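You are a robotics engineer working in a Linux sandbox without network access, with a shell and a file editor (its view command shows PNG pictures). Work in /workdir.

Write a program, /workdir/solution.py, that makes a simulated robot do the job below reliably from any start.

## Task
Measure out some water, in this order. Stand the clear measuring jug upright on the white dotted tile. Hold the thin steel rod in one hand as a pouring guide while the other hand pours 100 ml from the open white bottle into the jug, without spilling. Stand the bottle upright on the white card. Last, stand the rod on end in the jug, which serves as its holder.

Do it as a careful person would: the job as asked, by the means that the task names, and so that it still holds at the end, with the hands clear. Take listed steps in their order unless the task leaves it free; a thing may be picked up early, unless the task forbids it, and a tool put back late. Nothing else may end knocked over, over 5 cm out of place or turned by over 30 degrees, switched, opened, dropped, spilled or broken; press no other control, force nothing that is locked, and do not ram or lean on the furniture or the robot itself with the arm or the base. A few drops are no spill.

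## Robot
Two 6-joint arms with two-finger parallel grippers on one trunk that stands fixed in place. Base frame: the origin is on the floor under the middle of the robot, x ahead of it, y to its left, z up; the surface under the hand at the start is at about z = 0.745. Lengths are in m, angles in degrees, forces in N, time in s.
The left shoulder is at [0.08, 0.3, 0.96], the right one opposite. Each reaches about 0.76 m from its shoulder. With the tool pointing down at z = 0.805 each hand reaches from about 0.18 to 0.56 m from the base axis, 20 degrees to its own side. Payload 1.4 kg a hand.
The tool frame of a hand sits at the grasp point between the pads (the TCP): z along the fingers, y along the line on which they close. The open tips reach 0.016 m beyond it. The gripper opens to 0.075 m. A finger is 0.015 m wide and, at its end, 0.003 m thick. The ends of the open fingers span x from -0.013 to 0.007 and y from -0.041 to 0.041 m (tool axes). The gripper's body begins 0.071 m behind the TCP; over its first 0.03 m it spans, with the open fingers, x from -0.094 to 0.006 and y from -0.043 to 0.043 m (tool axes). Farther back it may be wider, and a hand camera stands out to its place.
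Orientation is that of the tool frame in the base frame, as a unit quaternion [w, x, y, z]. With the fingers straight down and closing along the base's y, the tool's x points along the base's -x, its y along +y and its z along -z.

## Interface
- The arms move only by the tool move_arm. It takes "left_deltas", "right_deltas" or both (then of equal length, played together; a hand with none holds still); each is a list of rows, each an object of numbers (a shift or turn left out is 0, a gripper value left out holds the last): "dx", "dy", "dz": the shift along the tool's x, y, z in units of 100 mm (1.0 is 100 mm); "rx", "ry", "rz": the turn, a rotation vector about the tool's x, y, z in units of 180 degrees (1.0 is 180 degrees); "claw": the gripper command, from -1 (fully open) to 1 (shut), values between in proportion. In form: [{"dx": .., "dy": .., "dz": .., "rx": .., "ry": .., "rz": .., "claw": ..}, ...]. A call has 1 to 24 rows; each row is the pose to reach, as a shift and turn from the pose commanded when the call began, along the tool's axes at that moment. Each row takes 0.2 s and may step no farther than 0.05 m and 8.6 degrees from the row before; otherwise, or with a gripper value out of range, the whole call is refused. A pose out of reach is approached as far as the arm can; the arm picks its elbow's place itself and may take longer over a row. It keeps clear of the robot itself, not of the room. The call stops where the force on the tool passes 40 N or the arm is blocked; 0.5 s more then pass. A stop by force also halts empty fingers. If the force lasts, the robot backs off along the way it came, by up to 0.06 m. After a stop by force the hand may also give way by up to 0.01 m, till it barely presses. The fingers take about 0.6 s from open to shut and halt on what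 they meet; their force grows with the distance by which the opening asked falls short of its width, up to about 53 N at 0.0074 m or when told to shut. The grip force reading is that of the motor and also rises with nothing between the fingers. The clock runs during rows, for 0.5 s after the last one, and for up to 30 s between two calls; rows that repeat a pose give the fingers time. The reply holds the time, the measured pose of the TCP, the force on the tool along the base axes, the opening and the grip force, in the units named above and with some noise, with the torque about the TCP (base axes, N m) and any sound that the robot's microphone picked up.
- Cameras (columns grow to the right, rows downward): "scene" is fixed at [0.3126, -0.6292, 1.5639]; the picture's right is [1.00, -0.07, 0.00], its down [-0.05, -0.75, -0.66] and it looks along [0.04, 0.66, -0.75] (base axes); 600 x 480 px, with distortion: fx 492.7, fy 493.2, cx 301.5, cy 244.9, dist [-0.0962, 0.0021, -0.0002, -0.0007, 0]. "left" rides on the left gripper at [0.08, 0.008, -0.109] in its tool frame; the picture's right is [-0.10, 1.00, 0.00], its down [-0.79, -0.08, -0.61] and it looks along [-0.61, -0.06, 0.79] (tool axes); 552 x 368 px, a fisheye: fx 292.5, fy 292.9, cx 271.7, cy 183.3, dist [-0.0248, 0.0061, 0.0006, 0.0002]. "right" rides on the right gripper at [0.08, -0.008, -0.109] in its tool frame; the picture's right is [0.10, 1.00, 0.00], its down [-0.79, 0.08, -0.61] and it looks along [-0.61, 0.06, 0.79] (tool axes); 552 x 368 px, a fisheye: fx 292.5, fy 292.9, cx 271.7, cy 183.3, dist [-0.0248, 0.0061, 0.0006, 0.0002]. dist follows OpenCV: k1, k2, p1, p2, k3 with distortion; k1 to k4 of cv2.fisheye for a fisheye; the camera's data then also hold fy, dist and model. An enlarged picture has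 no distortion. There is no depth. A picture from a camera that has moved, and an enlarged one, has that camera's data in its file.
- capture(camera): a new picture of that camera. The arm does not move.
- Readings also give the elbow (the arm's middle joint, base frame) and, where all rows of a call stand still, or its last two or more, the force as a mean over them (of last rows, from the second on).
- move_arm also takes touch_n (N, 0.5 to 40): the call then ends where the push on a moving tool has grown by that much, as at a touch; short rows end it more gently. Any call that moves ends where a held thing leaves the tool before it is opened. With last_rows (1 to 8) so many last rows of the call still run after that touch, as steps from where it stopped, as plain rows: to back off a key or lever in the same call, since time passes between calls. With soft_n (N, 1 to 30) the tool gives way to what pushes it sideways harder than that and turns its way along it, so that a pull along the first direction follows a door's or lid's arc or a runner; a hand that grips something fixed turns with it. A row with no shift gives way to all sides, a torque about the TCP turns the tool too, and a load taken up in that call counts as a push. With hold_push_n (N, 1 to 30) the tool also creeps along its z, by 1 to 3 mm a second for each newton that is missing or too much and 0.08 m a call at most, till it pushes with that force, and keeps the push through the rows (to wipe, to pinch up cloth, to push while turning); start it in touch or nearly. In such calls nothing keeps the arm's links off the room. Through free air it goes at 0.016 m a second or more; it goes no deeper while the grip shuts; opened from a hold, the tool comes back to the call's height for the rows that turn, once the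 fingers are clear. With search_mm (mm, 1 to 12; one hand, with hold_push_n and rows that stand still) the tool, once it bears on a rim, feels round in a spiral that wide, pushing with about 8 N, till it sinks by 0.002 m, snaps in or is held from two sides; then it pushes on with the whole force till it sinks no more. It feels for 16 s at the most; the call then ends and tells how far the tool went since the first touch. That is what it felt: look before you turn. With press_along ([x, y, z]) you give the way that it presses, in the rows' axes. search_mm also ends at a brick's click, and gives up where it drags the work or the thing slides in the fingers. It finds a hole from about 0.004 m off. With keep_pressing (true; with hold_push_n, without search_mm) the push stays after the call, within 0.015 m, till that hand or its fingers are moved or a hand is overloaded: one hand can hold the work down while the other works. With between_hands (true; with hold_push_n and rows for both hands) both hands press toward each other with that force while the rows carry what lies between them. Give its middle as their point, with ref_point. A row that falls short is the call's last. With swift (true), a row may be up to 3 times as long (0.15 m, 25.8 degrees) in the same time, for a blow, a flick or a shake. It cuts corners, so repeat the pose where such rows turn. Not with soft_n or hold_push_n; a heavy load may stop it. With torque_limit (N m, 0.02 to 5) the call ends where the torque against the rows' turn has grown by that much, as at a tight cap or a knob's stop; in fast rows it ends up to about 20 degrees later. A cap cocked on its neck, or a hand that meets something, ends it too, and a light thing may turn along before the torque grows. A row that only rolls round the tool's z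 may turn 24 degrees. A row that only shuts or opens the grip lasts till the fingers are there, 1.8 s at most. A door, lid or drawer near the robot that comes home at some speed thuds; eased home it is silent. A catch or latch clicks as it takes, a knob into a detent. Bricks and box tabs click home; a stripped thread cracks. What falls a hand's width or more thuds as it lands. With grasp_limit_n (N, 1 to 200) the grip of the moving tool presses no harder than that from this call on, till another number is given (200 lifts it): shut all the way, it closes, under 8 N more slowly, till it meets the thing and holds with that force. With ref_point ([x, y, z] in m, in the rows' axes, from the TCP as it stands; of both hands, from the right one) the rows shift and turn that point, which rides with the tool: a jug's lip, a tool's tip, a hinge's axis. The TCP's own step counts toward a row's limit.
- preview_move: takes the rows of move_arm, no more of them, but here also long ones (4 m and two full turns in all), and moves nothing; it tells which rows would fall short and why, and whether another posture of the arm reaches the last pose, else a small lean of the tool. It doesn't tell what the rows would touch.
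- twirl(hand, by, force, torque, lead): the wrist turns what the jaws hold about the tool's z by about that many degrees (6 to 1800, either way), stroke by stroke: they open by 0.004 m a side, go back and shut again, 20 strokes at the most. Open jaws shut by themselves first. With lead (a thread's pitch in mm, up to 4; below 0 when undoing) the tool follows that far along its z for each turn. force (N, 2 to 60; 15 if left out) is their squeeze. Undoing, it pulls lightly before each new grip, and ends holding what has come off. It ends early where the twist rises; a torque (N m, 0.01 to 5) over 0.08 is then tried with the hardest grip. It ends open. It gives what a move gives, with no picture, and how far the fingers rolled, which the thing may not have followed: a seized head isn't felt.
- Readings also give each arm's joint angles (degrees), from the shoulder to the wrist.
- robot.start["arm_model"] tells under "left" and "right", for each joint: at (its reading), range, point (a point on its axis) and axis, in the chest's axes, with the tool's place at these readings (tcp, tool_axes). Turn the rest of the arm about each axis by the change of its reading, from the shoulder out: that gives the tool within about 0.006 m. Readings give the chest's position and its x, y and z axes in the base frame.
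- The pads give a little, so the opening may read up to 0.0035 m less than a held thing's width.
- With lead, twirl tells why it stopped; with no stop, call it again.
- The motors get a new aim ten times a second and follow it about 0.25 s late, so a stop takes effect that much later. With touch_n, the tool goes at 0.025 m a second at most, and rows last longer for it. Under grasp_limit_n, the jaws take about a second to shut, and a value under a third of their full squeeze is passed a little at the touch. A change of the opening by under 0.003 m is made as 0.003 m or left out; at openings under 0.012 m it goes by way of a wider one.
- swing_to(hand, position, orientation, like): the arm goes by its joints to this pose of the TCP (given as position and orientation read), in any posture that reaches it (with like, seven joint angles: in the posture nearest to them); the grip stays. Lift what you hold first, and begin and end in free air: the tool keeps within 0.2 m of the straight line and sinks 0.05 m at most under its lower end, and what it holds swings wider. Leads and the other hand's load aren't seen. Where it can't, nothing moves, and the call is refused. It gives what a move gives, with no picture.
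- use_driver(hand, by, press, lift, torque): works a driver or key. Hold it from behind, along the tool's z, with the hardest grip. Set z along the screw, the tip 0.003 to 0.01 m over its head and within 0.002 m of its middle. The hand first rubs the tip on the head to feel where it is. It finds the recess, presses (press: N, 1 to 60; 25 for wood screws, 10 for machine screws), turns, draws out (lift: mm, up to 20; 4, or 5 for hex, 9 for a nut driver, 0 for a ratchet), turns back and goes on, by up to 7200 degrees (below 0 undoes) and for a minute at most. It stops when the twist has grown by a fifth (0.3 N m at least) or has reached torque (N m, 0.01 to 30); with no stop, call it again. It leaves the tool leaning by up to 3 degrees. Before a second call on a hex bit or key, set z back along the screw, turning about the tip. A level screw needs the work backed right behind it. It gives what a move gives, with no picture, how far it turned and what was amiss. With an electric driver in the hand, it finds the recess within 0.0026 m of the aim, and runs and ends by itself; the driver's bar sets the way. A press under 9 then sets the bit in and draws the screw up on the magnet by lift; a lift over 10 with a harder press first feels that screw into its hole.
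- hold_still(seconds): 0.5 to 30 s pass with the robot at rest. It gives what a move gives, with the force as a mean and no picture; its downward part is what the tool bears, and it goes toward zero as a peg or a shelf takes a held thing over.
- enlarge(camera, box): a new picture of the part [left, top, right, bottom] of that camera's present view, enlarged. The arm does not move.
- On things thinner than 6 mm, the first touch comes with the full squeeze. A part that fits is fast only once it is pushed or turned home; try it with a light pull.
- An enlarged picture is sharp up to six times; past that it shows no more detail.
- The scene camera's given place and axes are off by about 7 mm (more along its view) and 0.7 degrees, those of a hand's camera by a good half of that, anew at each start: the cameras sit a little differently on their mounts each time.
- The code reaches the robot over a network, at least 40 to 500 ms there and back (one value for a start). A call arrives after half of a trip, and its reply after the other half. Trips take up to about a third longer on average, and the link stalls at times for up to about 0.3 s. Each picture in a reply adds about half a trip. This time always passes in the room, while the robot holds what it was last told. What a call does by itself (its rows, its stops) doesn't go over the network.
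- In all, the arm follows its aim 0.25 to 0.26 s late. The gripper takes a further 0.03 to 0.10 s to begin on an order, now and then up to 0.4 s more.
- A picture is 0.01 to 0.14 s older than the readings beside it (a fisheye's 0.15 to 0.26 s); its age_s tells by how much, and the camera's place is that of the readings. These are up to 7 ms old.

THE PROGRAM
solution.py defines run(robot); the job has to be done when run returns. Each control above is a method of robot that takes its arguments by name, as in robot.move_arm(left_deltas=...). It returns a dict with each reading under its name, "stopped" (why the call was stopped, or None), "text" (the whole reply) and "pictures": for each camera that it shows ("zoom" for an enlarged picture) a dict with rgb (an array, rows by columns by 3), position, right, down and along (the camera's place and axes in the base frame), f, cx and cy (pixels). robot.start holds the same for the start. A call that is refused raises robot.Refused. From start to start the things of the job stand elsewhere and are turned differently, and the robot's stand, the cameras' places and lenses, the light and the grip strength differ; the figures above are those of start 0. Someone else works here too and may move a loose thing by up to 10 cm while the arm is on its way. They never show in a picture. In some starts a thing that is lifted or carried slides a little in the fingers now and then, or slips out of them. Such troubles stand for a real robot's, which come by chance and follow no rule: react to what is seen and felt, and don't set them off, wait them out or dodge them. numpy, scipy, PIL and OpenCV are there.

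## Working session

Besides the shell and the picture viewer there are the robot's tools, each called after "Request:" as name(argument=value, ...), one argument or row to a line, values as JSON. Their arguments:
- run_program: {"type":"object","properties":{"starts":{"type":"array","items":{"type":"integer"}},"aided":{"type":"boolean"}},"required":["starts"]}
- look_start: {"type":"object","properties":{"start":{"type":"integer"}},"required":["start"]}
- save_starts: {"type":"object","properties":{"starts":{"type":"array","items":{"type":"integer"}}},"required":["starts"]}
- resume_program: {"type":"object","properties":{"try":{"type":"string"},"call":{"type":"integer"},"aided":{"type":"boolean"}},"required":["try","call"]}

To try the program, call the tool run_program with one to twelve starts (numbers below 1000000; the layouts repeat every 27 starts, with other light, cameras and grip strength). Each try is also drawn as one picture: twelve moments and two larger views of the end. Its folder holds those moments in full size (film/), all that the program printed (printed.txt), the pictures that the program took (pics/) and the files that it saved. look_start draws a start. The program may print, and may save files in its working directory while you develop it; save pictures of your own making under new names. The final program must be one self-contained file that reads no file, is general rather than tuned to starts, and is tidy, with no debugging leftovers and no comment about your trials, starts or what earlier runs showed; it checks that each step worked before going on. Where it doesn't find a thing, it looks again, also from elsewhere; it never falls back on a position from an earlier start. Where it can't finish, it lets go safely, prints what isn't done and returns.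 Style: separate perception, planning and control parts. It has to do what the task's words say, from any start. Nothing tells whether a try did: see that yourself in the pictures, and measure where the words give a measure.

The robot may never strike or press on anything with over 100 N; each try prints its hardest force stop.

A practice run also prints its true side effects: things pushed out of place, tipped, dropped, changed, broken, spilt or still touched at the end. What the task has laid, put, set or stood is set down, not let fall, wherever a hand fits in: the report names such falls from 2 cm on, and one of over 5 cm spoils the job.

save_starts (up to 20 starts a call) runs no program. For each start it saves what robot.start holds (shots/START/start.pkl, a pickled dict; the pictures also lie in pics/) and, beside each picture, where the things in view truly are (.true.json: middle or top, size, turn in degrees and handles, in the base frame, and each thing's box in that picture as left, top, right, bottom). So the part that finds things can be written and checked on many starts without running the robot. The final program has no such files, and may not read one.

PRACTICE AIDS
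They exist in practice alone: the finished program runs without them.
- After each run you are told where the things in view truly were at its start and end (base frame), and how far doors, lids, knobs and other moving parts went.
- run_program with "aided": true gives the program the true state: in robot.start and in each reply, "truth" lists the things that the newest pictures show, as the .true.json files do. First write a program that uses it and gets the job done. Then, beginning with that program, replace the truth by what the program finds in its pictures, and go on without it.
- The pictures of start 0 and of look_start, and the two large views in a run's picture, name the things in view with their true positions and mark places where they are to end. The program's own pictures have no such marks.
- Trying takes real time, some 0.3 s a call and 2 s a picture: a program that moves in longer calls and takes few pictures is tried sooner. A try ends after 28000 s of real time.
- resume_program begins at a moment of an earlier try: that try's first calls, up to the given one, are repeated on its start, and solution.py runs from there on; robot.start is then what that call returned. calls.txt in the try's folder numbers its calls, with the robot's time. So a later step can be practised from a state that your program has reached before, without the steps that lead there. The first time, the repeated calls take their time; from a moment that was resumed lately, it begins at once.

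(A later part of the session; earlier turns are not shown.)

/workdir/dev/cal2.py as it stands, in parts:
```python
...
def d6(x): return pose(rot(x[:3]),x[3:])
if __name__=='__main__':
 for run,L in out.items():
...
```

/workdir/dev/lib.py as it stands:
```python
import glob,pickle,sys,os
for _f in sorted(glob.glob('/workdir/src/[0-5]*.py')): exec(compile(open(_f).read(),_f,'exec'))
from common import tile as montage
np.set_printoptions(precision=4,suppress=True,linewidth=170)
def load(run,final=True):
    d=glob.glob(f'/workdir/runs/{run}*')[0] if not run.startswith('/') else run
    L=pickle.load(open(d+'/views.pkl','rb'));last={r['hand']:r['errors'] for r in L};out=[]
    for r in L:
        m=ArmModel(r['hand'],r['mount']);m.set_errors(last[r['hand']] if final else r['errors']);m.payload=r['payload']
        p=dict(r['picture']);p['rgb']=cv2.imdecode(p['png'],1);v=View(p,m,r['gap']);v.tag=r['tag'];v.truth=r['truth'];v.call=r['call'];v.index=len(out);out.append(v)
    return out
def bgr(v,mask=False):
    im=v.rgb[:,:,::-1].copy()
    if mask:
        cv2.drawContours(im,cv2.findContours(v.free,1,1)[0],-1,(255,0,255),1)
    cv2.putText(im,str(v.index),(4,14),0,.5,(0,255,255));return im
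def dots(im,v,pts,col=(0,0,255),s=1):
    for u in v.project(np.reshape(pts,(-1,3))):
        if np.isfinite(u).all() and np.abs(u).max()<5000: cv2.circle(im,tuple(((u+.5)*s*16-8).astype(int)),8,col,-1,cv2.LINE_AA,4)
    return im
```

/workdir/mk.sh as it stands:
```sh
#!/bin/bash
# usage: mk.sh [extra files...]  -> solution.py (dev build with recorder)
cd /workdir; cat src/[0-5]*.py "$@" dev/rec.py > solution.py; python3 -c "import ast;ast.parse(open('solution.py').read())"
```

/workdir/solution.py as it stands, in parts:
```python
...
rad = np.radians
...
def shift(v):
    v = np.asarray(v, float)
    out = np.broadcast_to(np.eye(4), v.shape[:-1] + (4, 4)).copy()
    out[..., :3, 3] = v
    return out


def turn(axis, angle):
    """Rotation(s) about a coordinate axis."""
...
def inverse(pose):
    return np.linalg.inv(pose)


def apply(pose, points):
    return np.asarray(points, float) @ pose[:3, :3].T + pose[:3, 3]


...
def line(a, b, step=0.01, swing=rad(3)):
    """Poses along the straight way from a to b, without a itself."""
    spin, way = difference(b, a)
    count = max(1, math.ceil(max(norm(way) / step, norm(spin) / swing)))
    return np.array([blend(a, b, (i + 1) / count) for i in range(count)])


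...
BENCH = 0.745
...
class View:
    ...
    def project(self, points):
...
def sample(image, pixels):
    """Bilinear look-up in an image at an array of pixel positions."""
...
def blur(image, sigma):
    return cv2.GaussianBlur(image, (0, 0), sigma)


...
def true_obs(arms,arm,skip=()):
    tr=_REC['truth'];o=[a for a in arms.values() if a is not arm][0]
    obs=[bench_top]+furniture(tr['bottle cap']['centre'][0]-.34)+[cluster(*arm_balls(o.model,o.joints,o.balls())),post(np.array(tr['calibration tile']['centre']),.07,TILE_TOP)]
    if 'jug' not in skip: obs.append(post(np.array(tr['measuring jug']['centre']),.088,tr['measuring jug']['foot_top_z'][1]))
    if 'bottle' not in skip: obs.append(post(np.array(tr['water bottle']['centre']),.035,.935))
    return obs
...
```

View /workdir/dev/a.png

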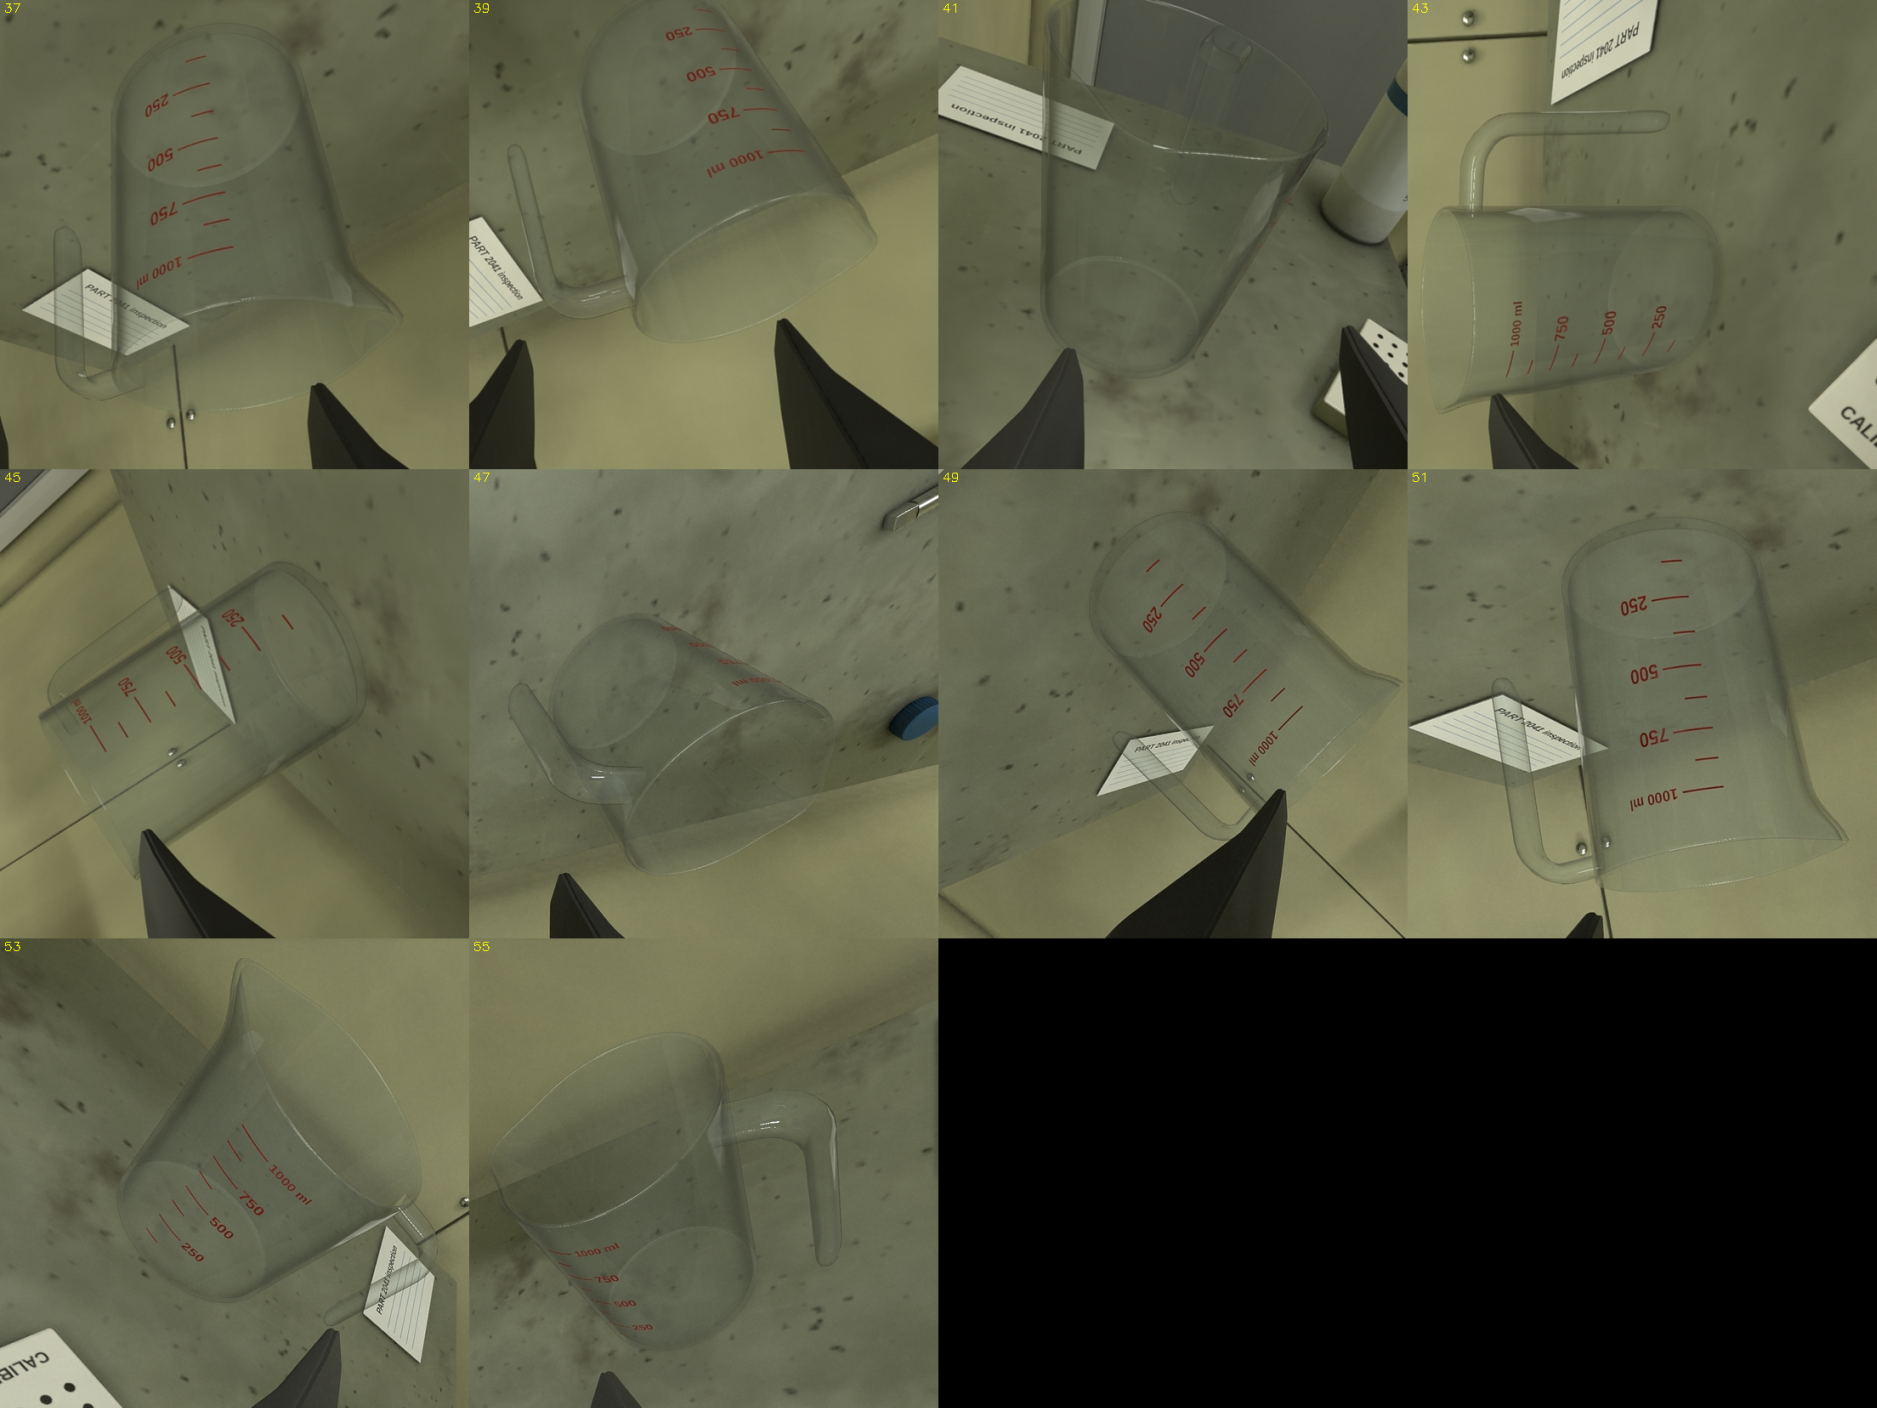

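View /workdir/dev/b.png

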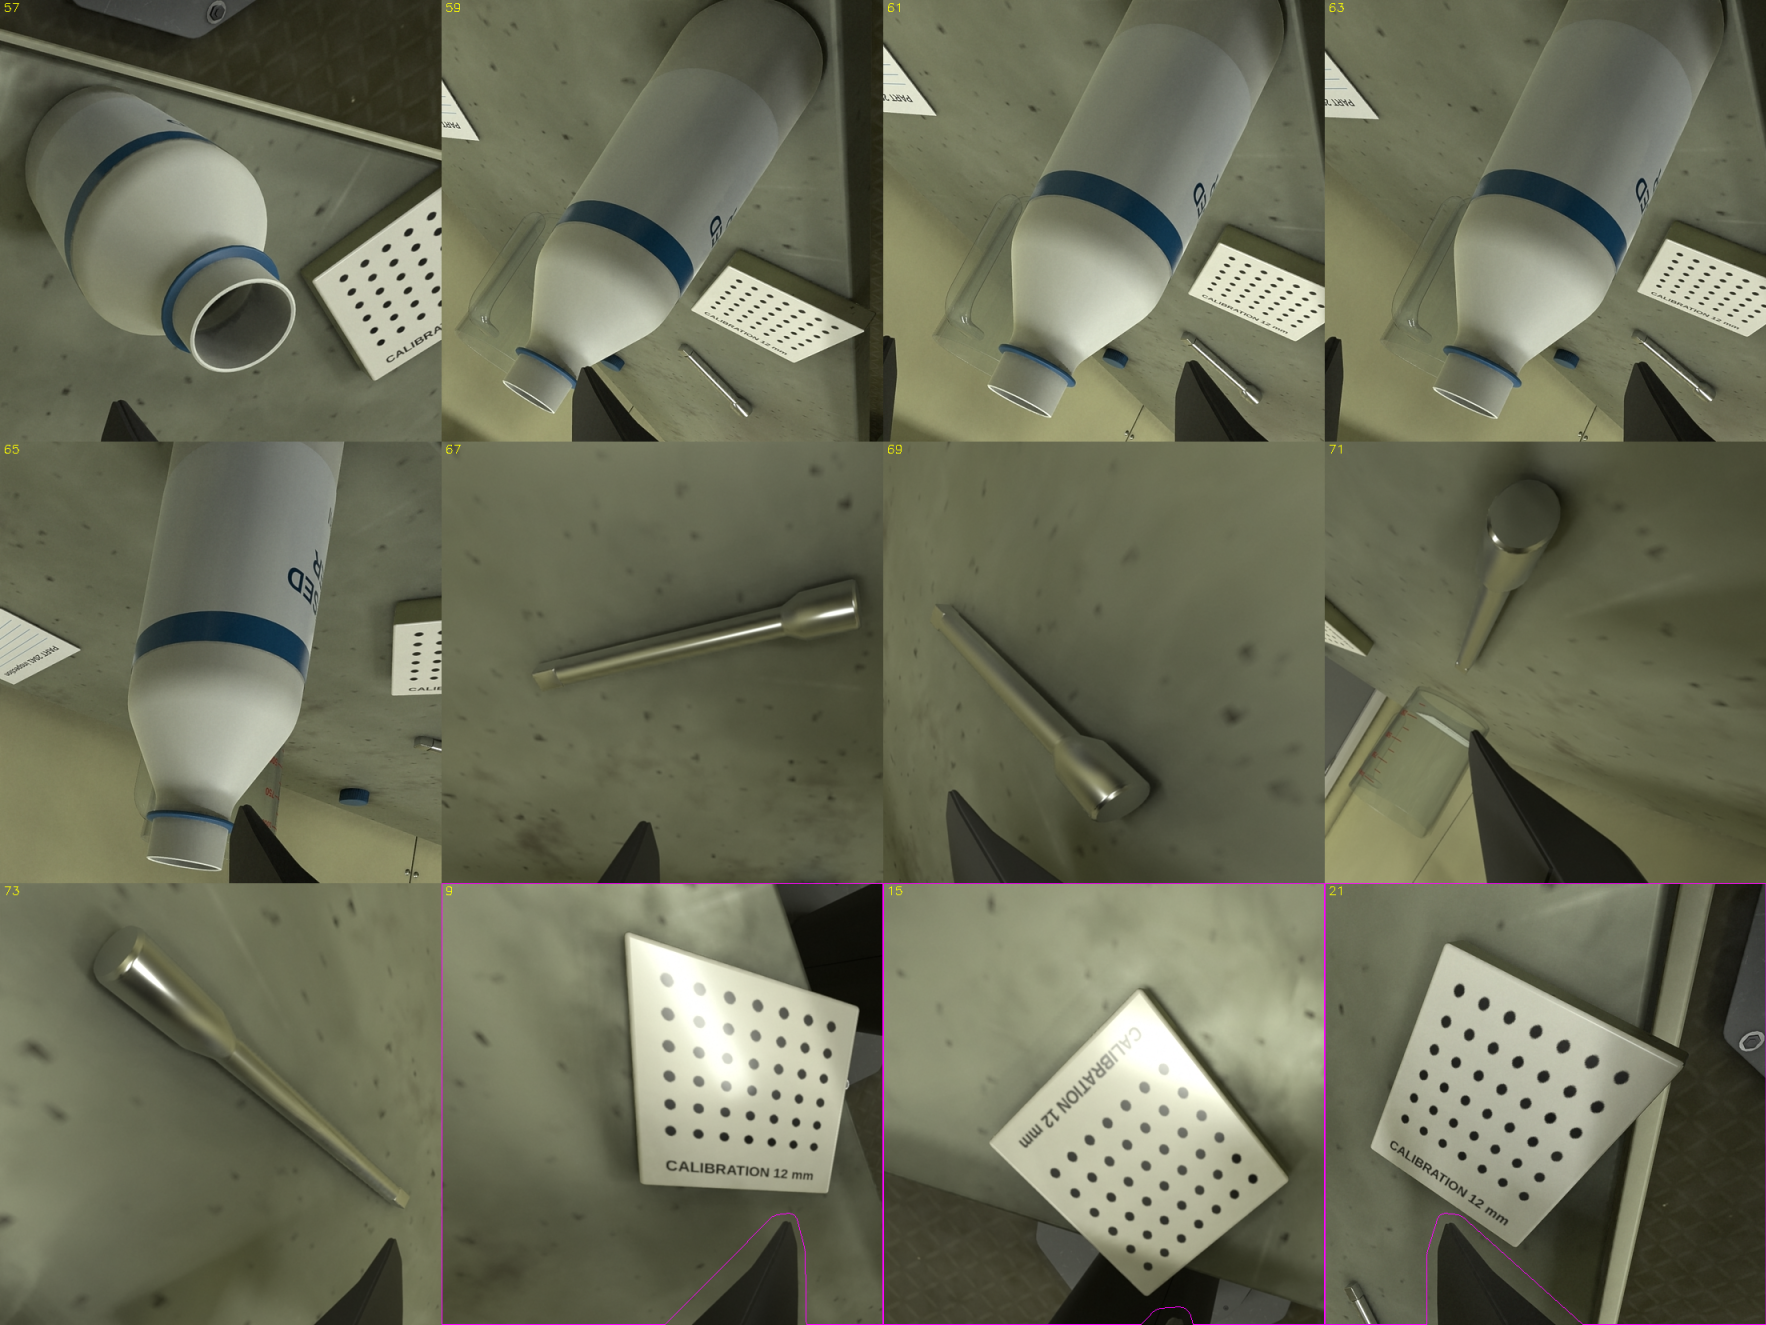

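```bash
cd /workdir/dev
cat > m1.py <<'E'
from lib import *
V=load('007');tr=V[-1].truth;j=tr['measuring jug'];yaw=rad(j['yaw']);off=np.array([-.0021,.0026,0])
J=shift(np.r_[j['centre'][:2],BENCH]+off)@turn(Z,yaw)@shift([-.0143,0,0])
def enh(im): 
    g=im.astype(np.float32);return np.clip((g-blur(g,12))*3.5+128,0,255).astype(np.uint8)
def plane(v,T,us,ws,res):
    u,w=np.meshgrid(np.arange(*us,res),np.arange(ws[1],ws[0],-res));im=sample(v.rgb[:,:,::-1].copy(),v.project(apply(T,np.stack([u,0*u,w],-1))))
    return im
def ticks(im,us,ws,res,step=.01):
    for a in np.arange(math.ceil(us[0]/step)*step,us[1],step):
        x=int(round((a-us[0])/res));cv2.line(im,(x,0),(x,6),(0,255,255))
        if round(a/step)%2==0: cv2.putText(im,str(round(a*1000)),(x-8,18),0,.35,(0,255,255))
        for b in np.arange(math.ceil(ws[0]/step)*step,ws[1],step): cv2.circle(im,(x,int(round((ws[1]-b)/res))),0,(255,0,255),-1)
    for b in np.arange(math.ceil(ws[0]/step)*step,ws[1],step): y=int(round((ws[1]-b)/res));cv2.putText(im,str(round(b*1000)),(0,y+4),0,.35,(0,255,255))
    return im
if __name__=='__main__':
  ims=[]
  us,ws=(-.085,.11),(-.015,.16)
  ims.append(ticks(enh(plane(V[51],J,us,ws,.0003)),us,ws,.0003))
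  print(apply(inverse(J),V[51].eye))
  v=V[51];th,z=np.meshgrid(np.arange(-130,-20,.17),np.arange(.16,-.015,-.0003));r=.047+.013*z/.145
  im=sample(v.rgb[:,:,::-1].copy(),v.project(apply(J,np.stack([r*np.cos(rad(th)),r*np.sin(rad(th)),z],-1))))
  ims.append(ticks(enh(im),(-.13,-.02),ws,.00017) if 0 else enh(im))
  for a in range(-130,-20,10): cv2.putText(ims[-1],'|'+str(a),(int((a+130)/.17)-2,12),0,.35,(0,255,255))
  for b in range(0,160,10): cv2.putText(ims[-1],'-'+str(b),(0,int((.16-b/1000)/.0003)+3),0,.35,(0,255,255))
  b=tr['water bottle'];c=np.r_[b['centre'][:2],BENCH]+off;v=V[59];d=v.eye-c;print(d)
  us,ws=(-.05,.05),(-.015,.2)
  ims.append(ticks(plane(v,shift(c)@turn(Z,math.atan2(d[1],d[0])+math.pi/2),us,ws,.00037),us,ws,.00037))
  cv2.imwrite('a.png',np.hstack([i[:580] for i in ims]))
E
python3 m1.py
```

```text
[-0.069  -0.3785  0.2135]
[-0.1492 -0.1838  0.2112]
```

View /workdir/dev/a.png

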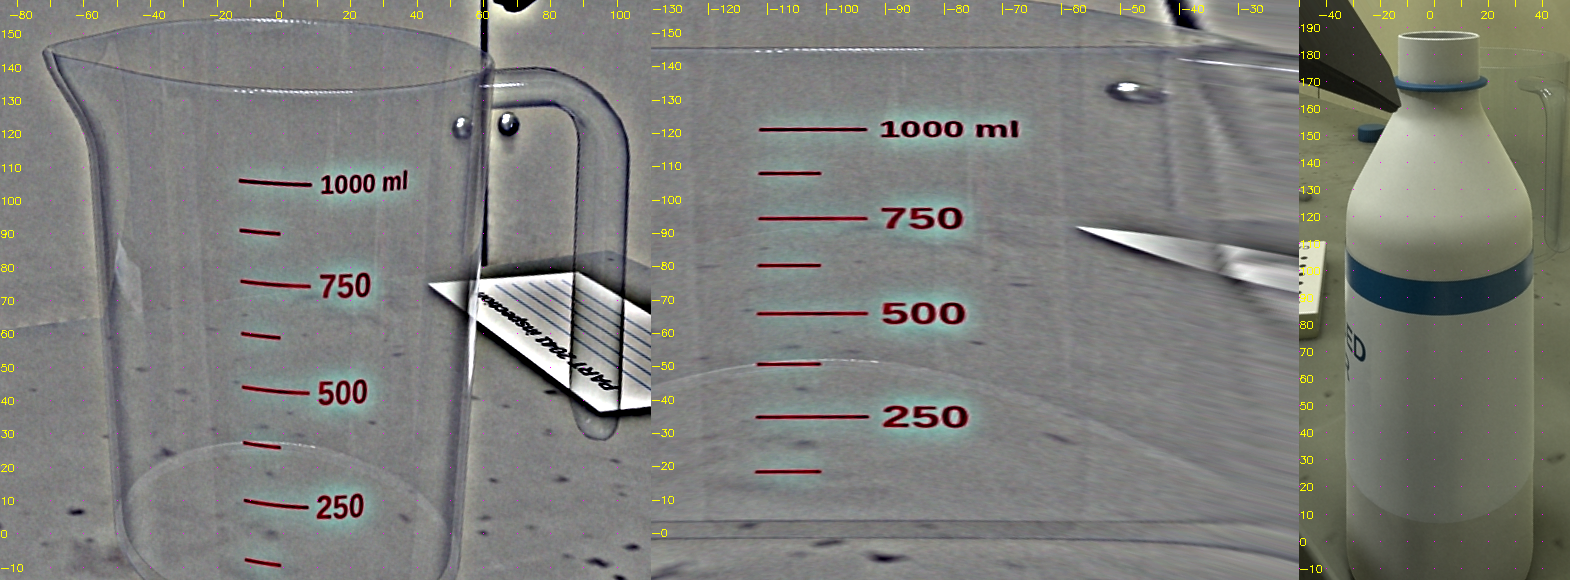

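```bash
cd /workdir && ls -la && cat mk.sh && wc -l src/* dev/* exp/*
```

```text
total 80
drwxr-xr-x  9 agent agent  4096 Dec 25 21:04 .
drwxr-xr-x 22 root  root   4096 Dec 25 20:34 ..
drwxr-xr-x  2 agent agent  4096 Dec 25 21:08 dev
drwxr-xr-x  2 agent agent  4096 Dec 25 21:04 exp
-rwxr-xr-x  1 agent agent   210 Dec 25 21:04 mk.sh
drwxr-xr-x  2 agent agent  4096 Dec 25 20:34 pics
drwxr-xr-x  8 agent agent  4096 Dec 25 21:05 runs
drwxr-xr-x 29 agent agent  4096 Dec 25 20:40 shots
-rw-r--r--  1 agent agent 33853 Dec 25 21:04 solution.py
drwxr-xr-x  2 agent agent  4096 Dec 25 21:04 src
drwxr-xr-x  3 agent agent  4096 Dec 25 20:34 start0
#!/bin/bash
# usage: mk.sh [extra files...]  -> solution.py (dev build with recorder)
cd /workdir; cat src/[0-5]*.py "$@" dev/rec.py > solution.py; python3 -c "import ast;ast.parse(open('solution.py').read())"
      21 src/00_head.py
      85 src/10_geometry.py
     136 src/20_model.py
     115 src/30_views.py
      72 src/32_tile.py
     136 src/40_planning.py
     125 src/50_control.py
    4269 dev/a.png
   19334 dev/b.png
    3521 dev/cal1.pkl
      17 dev/cal1.py
      36 dev/cal2.py
      30 dev/cal3.py
      32 dev/common.py
      25 dev/k0.py
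      12 dev/k1.py
      20 dev/lib.py
      29 dev/m1.py
      13 dev/o1.py
   12476 dev/ov0.png
   12601 dev/ov1.png
   13205 dev/ov2.png
      11 dev/overview.py
      28 dev/rec.py
      25 dev/room.py
      18 dev/v1.py
      95 exp/base.py
      65 exp/coll.py
      14 exp/e1.py
      19 exp/e2.py
      34 exp/e3.py
      42 exp/tile.py
   66661 total
```

```bash
cd /workdir && cat src/00_head.py src/10_geometry.py src/20_model.py
```

```text
"""Measure 100 ml of water into a jug, with a steel rod as a pouring guide.

Parts: geometry, arm model, perception, planning, control, and the job itself.
Lengths are in metres and angles in radians; poses are 4 x 4 matrices in the base frame.
"""
import math
from dataclasses import dataclass, field

import cv2
import numpy as np
from scipy import ndimage
from scipy.optimize import least_squares
from scipy.spatial.transform import Rotation

rad = np.radians


class Trouble(Exception):
    """A step did not work out."""


# ======================================================================================
# Geometry
# ======================================================================================

UP = np.array([0.0, 0.0, 1.0])
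X, Y, Z = 0, 1, 2


def norm(v):
    return np.linalg.norm(v, axis=-1)


def unit(v):
    v = np.asarray(v, float)
    return v / np.maximum(norm(v), 1e-12)[..., None]


def wrap(angle):
    return (angle + math.pi) % (2 * math.pi) - math.pi


def heading(angle):
    """Level unit vector(s) at this angle from the x axis."""
    return np.stack([np.cos(angle), np.sin(angle), np.zeros_like(angle, float)], -1)


def shift(v):
    v = np.asarray(v, float)
    out = np.broadcast_to(np.eye(4), v.shape[:-1] + (4, 4)).copy()
    out[..., :3, 3] = v
    return out


def turn(axis, angle):
    """Rotation(s) about a coordinate axis."""
    out = np.broadcast_to(np.eye(4), np.shape(angle) + (4, 4)).copy()
    j, k = (axis + 1) % 3, (axis + 2) % 3
    out[..., j, j] = out[..., k, k] = np.cos(angle)
    out[..., k, j] = np.sin(angle)
    out[..., j, k] = -np.sin(angle)
    return out


def twist(rotation_vector, translation=(0.0, 0.0, 0.0)):
    out = shift(translation)
    out[:3, :3] = cv2.Rodrigues(np.asarray(rotation_vector, float))[0]
    return out


def rotation_vector(pose):
    return Rotation.from_matrix(pose[..., :3, :3]).as_rotvec()


def inverse(pose):
    return np.linalg.inv(pose)


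def apply(pose, points):
    return np.asarray(points, float) @ pose[:3, :3].T + pose[:3, 3]


def difference(a, b):
    """Turn and shift that take pose b to pose a, along the base axes."""
    return rotation_vector(a @ inverse(b)), a[..., :3, 3] - b[..., :3, 3]


def blend(a, b, share):
    spin, way = difference(b, a)
    out = twist(spin * share) @ a
    out[:3, 3] = a[:3, 3] + way * share
    return out


def line(a, b, step=0.01, swing=rad(3)):
    """Poses along the straight way from a to b, without a itself."""
    spin, way = difference(b, a)
    count = max(1, math.ceil(max(norm(way) / step, norm(spin) / swing)))
    return np.array([blend(a, b, (i + 1) / count) for i in range(count)])


def grid(*axes):
    """All combinations of the given values, one flat array for each axis."""
    return [a.ravel() for a in np.meshgrid(*axes, indexing="ij")]


# ======================================================================================
# Arm model
# ======================================================================================

SIDES = {"left": 1, "right": -1}
FULL_GAP = 0.075
# Joints: base yaw, shoulder, elbow, wrist pitch, wrist yaw, roll.
JOINT_PLACES = np.array([[0, 0, 0], [0.02, 0, 0], [0, 0, 0.264], [0.245, 0, 0.06], [0.074, 0, 0], [0, 0, 0]])
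JOINT_AXES = (Z, Y, Y, Y, Z, X)
JOINT_ZEROS = np.array([0, 0, math.pi / 2, 0, 0, 0])
# The limits keep away from the stretched elbow and from the wrist's singular posture.
JOINT_LOW = rad([-140, -84, 34, -85, -77, -116])
JOINT_HIGH = rad([140, 114, 171, 85, 77, 116])
FLANGE_TO_TOOL = turn(Y, math.pi / 2) @ shift([0.044, 0, 0.1663])
LINK_MASSES = ((1, (0, 0, 0.13), 1.4), (2, (0.12, 0, 0.055), 1.0), (3, (0.06, 0, 0.05), 0.45),
               (4, (0, 0, 0), 0.4), (5, (-0.044, 0, -0.1), 0.7))
JOINT_FLEX = rad([0, 0.06, 0.03, 0.42, 0.4, 0])  # per N m
# Expected size of the errors: base turn and shift, joint zeros, camera turn and shift.
ERROR_SIZES = np.r_[rad([0.5, 0.5, 0.7]), [0.007] * 3, rad([0.1, 1.5, 1.5, 3, 3, 3]), [rad(0.3)] * 3, [0.003] * 3]


def tool_pose(position, azimuth, pitch, roll=0.0):
    """Tool that points towards the azimuth, pitched down; at roll 0 its camera is on the lower side."""
    return shift(position) @ turn(Z, azimuth) @ turn(Y, pitch) @ turn(X, roll) @ turn(Y, math.pi / 2)


def link_frames(base, joints):
    """Frames of the six links, the last being the tool: (..., 6, 4, 4)."""
    joints = np.asarray(joints) - JOINT_ZEROS
    frames, frame = [], base
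    for i in range(6):
        frame = frame @ shift(JOINT_PLACES[i]) @ turn(JOINT_AXES[i], joints[..., i])
        frames.append(frame)
    frames[-1] = frames[-1] @ FLANGE_TO_TOOL
    return np.stack(frames, -3)


def solve_joints(base, tool):
    """Closed-form inverse kinematics with the elbow up; NaN where the arm is too short."""
    flange = inverse(base) @ tool @ inverse(FLANGE_TO_TOOL)
    yaw = np.arctan2(flange[..., 1, 3], flange[..., 0, 3])
    flange = turn(Z, -yaw) @ flange
    pitch = np.arctan2(-flange[..., 2, 0], flange[..., 0, 0])
    wrist_yaw = np.arcsin(np.clip(flange[..., 1, 0], -1, 1))
    rest = turn(Z, -wrist_yaw) @ turn(Y, -pitch) @ flange
    roll = np.arctan2(rest[..., 2, 1], rest[..., 1, 1])
    out = flange[..., 0, 3] - JOINT_PLACES[1, 0] - JOINT_PLACES[4, 0] * np.cos(pitch)
    high = flange[..., 2, 3] + JOINT_PLACES[4, 0] * np.sin(pitch)
    upper, fore = norm(JOINT_PLACES[2]), norm(JOINT_PLACES[3])
    cosine = (out ** 2 + high ** 2 - upper ** 2 - fore ** 2) / (2 * upper * fore)
    bend = np.arccos(np.where(np.abs(cosine) <= 1, cosine, np.nan))
    shoulder = np.arctan2(out, high) - np.arctan2(fore * np.sin(bend), upper + fore * np.cos(bend))
    elbow = bend + math.atan2(JOINT_PLACES[3, 2], JOINT_PLACES[3, 0])
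    return np.stack([yaw, shoulder, elbow, wrap(pitch - shoulder - elbow + math.pi / 2), wrist_yaw, roll], -1)


class ArmModel:
    """Relates what an arm reads to where it truly is."""

    def __init__(self, name, camera_mount):
        self.name = name
        self.read_base = shift([0.06, 0.3 * SIDES[name], 0.96])
        self.read_mount = camera_mount
        self.payload = 0.0
        self.set_errors(np.zeros(len(ERROR_SIZES)))

    def set_errors(self, errors):
        self.errors = errors
        self.base = self.read_base @ twist(errors[0:3], errors[3:6])
        self.zeros = errors[6:12]
        self.mount = self.read_mount @ twist(errors[12:15], errors[15:18])

    def sag(self, joints):
        frames = link_frames(self.read_base, joints)
        torque = np.zeros(np.shape(joints))
        for link, centre, mass in LINK_MASSES + ((5, (0, 0, 0), self.payload),):
            place = frames[..., link, :3, :3] @ np.array(centre, float) + frames[..., link, :3, 3]
            for i in range(1, min(link, 4) + 1):
                moment = np.cross(place - frames[..., i, :3, 3], -9.81 * mass * UP)
                torque[..., i] += (moment * frames[..., i, :3, JOINT_AXES[i]]).sum(-1)
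        return JOINT_FLEX * torque

    def true_joints(self, read_tool):
        joints = solve_joints(self.read_base, read_tool)
        return joints + self.zeros + self.sag(joints)

    def read_tool(self, joints):
        joints = joints - self.zeros
        return link_frames(self.read_base, joints - self.sag(joints))[..., 5, :, :]

    def frames(self, joints):
        return link_frames(self.base, joints)

    def tool(self, joints):
        return self.frames(joints)[..., 5, :, :]

    def solve(self, tool):
        return solve_joints(self.base, tool)

    def slack(self, joints):
        """Angle left to the nearest joint limit; negative if out of reach."""
        joints = joints - self.zeros
        return np.nan_to_num(np.minimum(joints - JOINT_LOW, JOINT_HIGH - joints).min(-1), nan=-1.0)


def calibrate(models, sightings):
    """Fit the arms' errors to sightings of the tile: (model, pose of the tool as read, tile in the camera).

    Returns the pose of the tile's dot grid and each sighting's misfit.
    """
    def seen(model, joints, in_camera):
        return model.tool(joints + model.zeros) @ model.mount @ in_camera

    groups = []
    for model in models:
        joints = np.array([solve_joints(m.read_base, tool) for m, tool, _ in sightings if m is model])
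        groups.append((model, joints + model.sag(joints), np.array([s[2] for s in sightings if s[0] is model])))
    first = seen(*groups[0])[0]
    size = len(ERROR_SIZES)

    def tile_pose(values):
        return shift([values[-3], values[-2], TILE_TOP]) @ turn(Z, values[-1])

    def misfits(values):
        rows = []
        for i, group in enumerate(groups):
            group[0].set_errors(values[i * size:(i + 1) * size] * ERROR_SIZES)
            spin, way = difference(seen(*group), tile_pose(values))
            rows.append(np.c_[spin / rad(0.13), way / 0.0007])
        return np.vstack(rows)

    guess = np.r_[np.zeros(size * len(models)), first[:2, 3], math.atan2(first[1, 0], first[0, 0])]
    values = least_squares(lambda v: np.r_[misfits(v).ravel(), v[:-3]], guess, x_scale="jac").x
    return tile_pose(values), np.sqrt((misfits(values) ** 2).mean(1))
```

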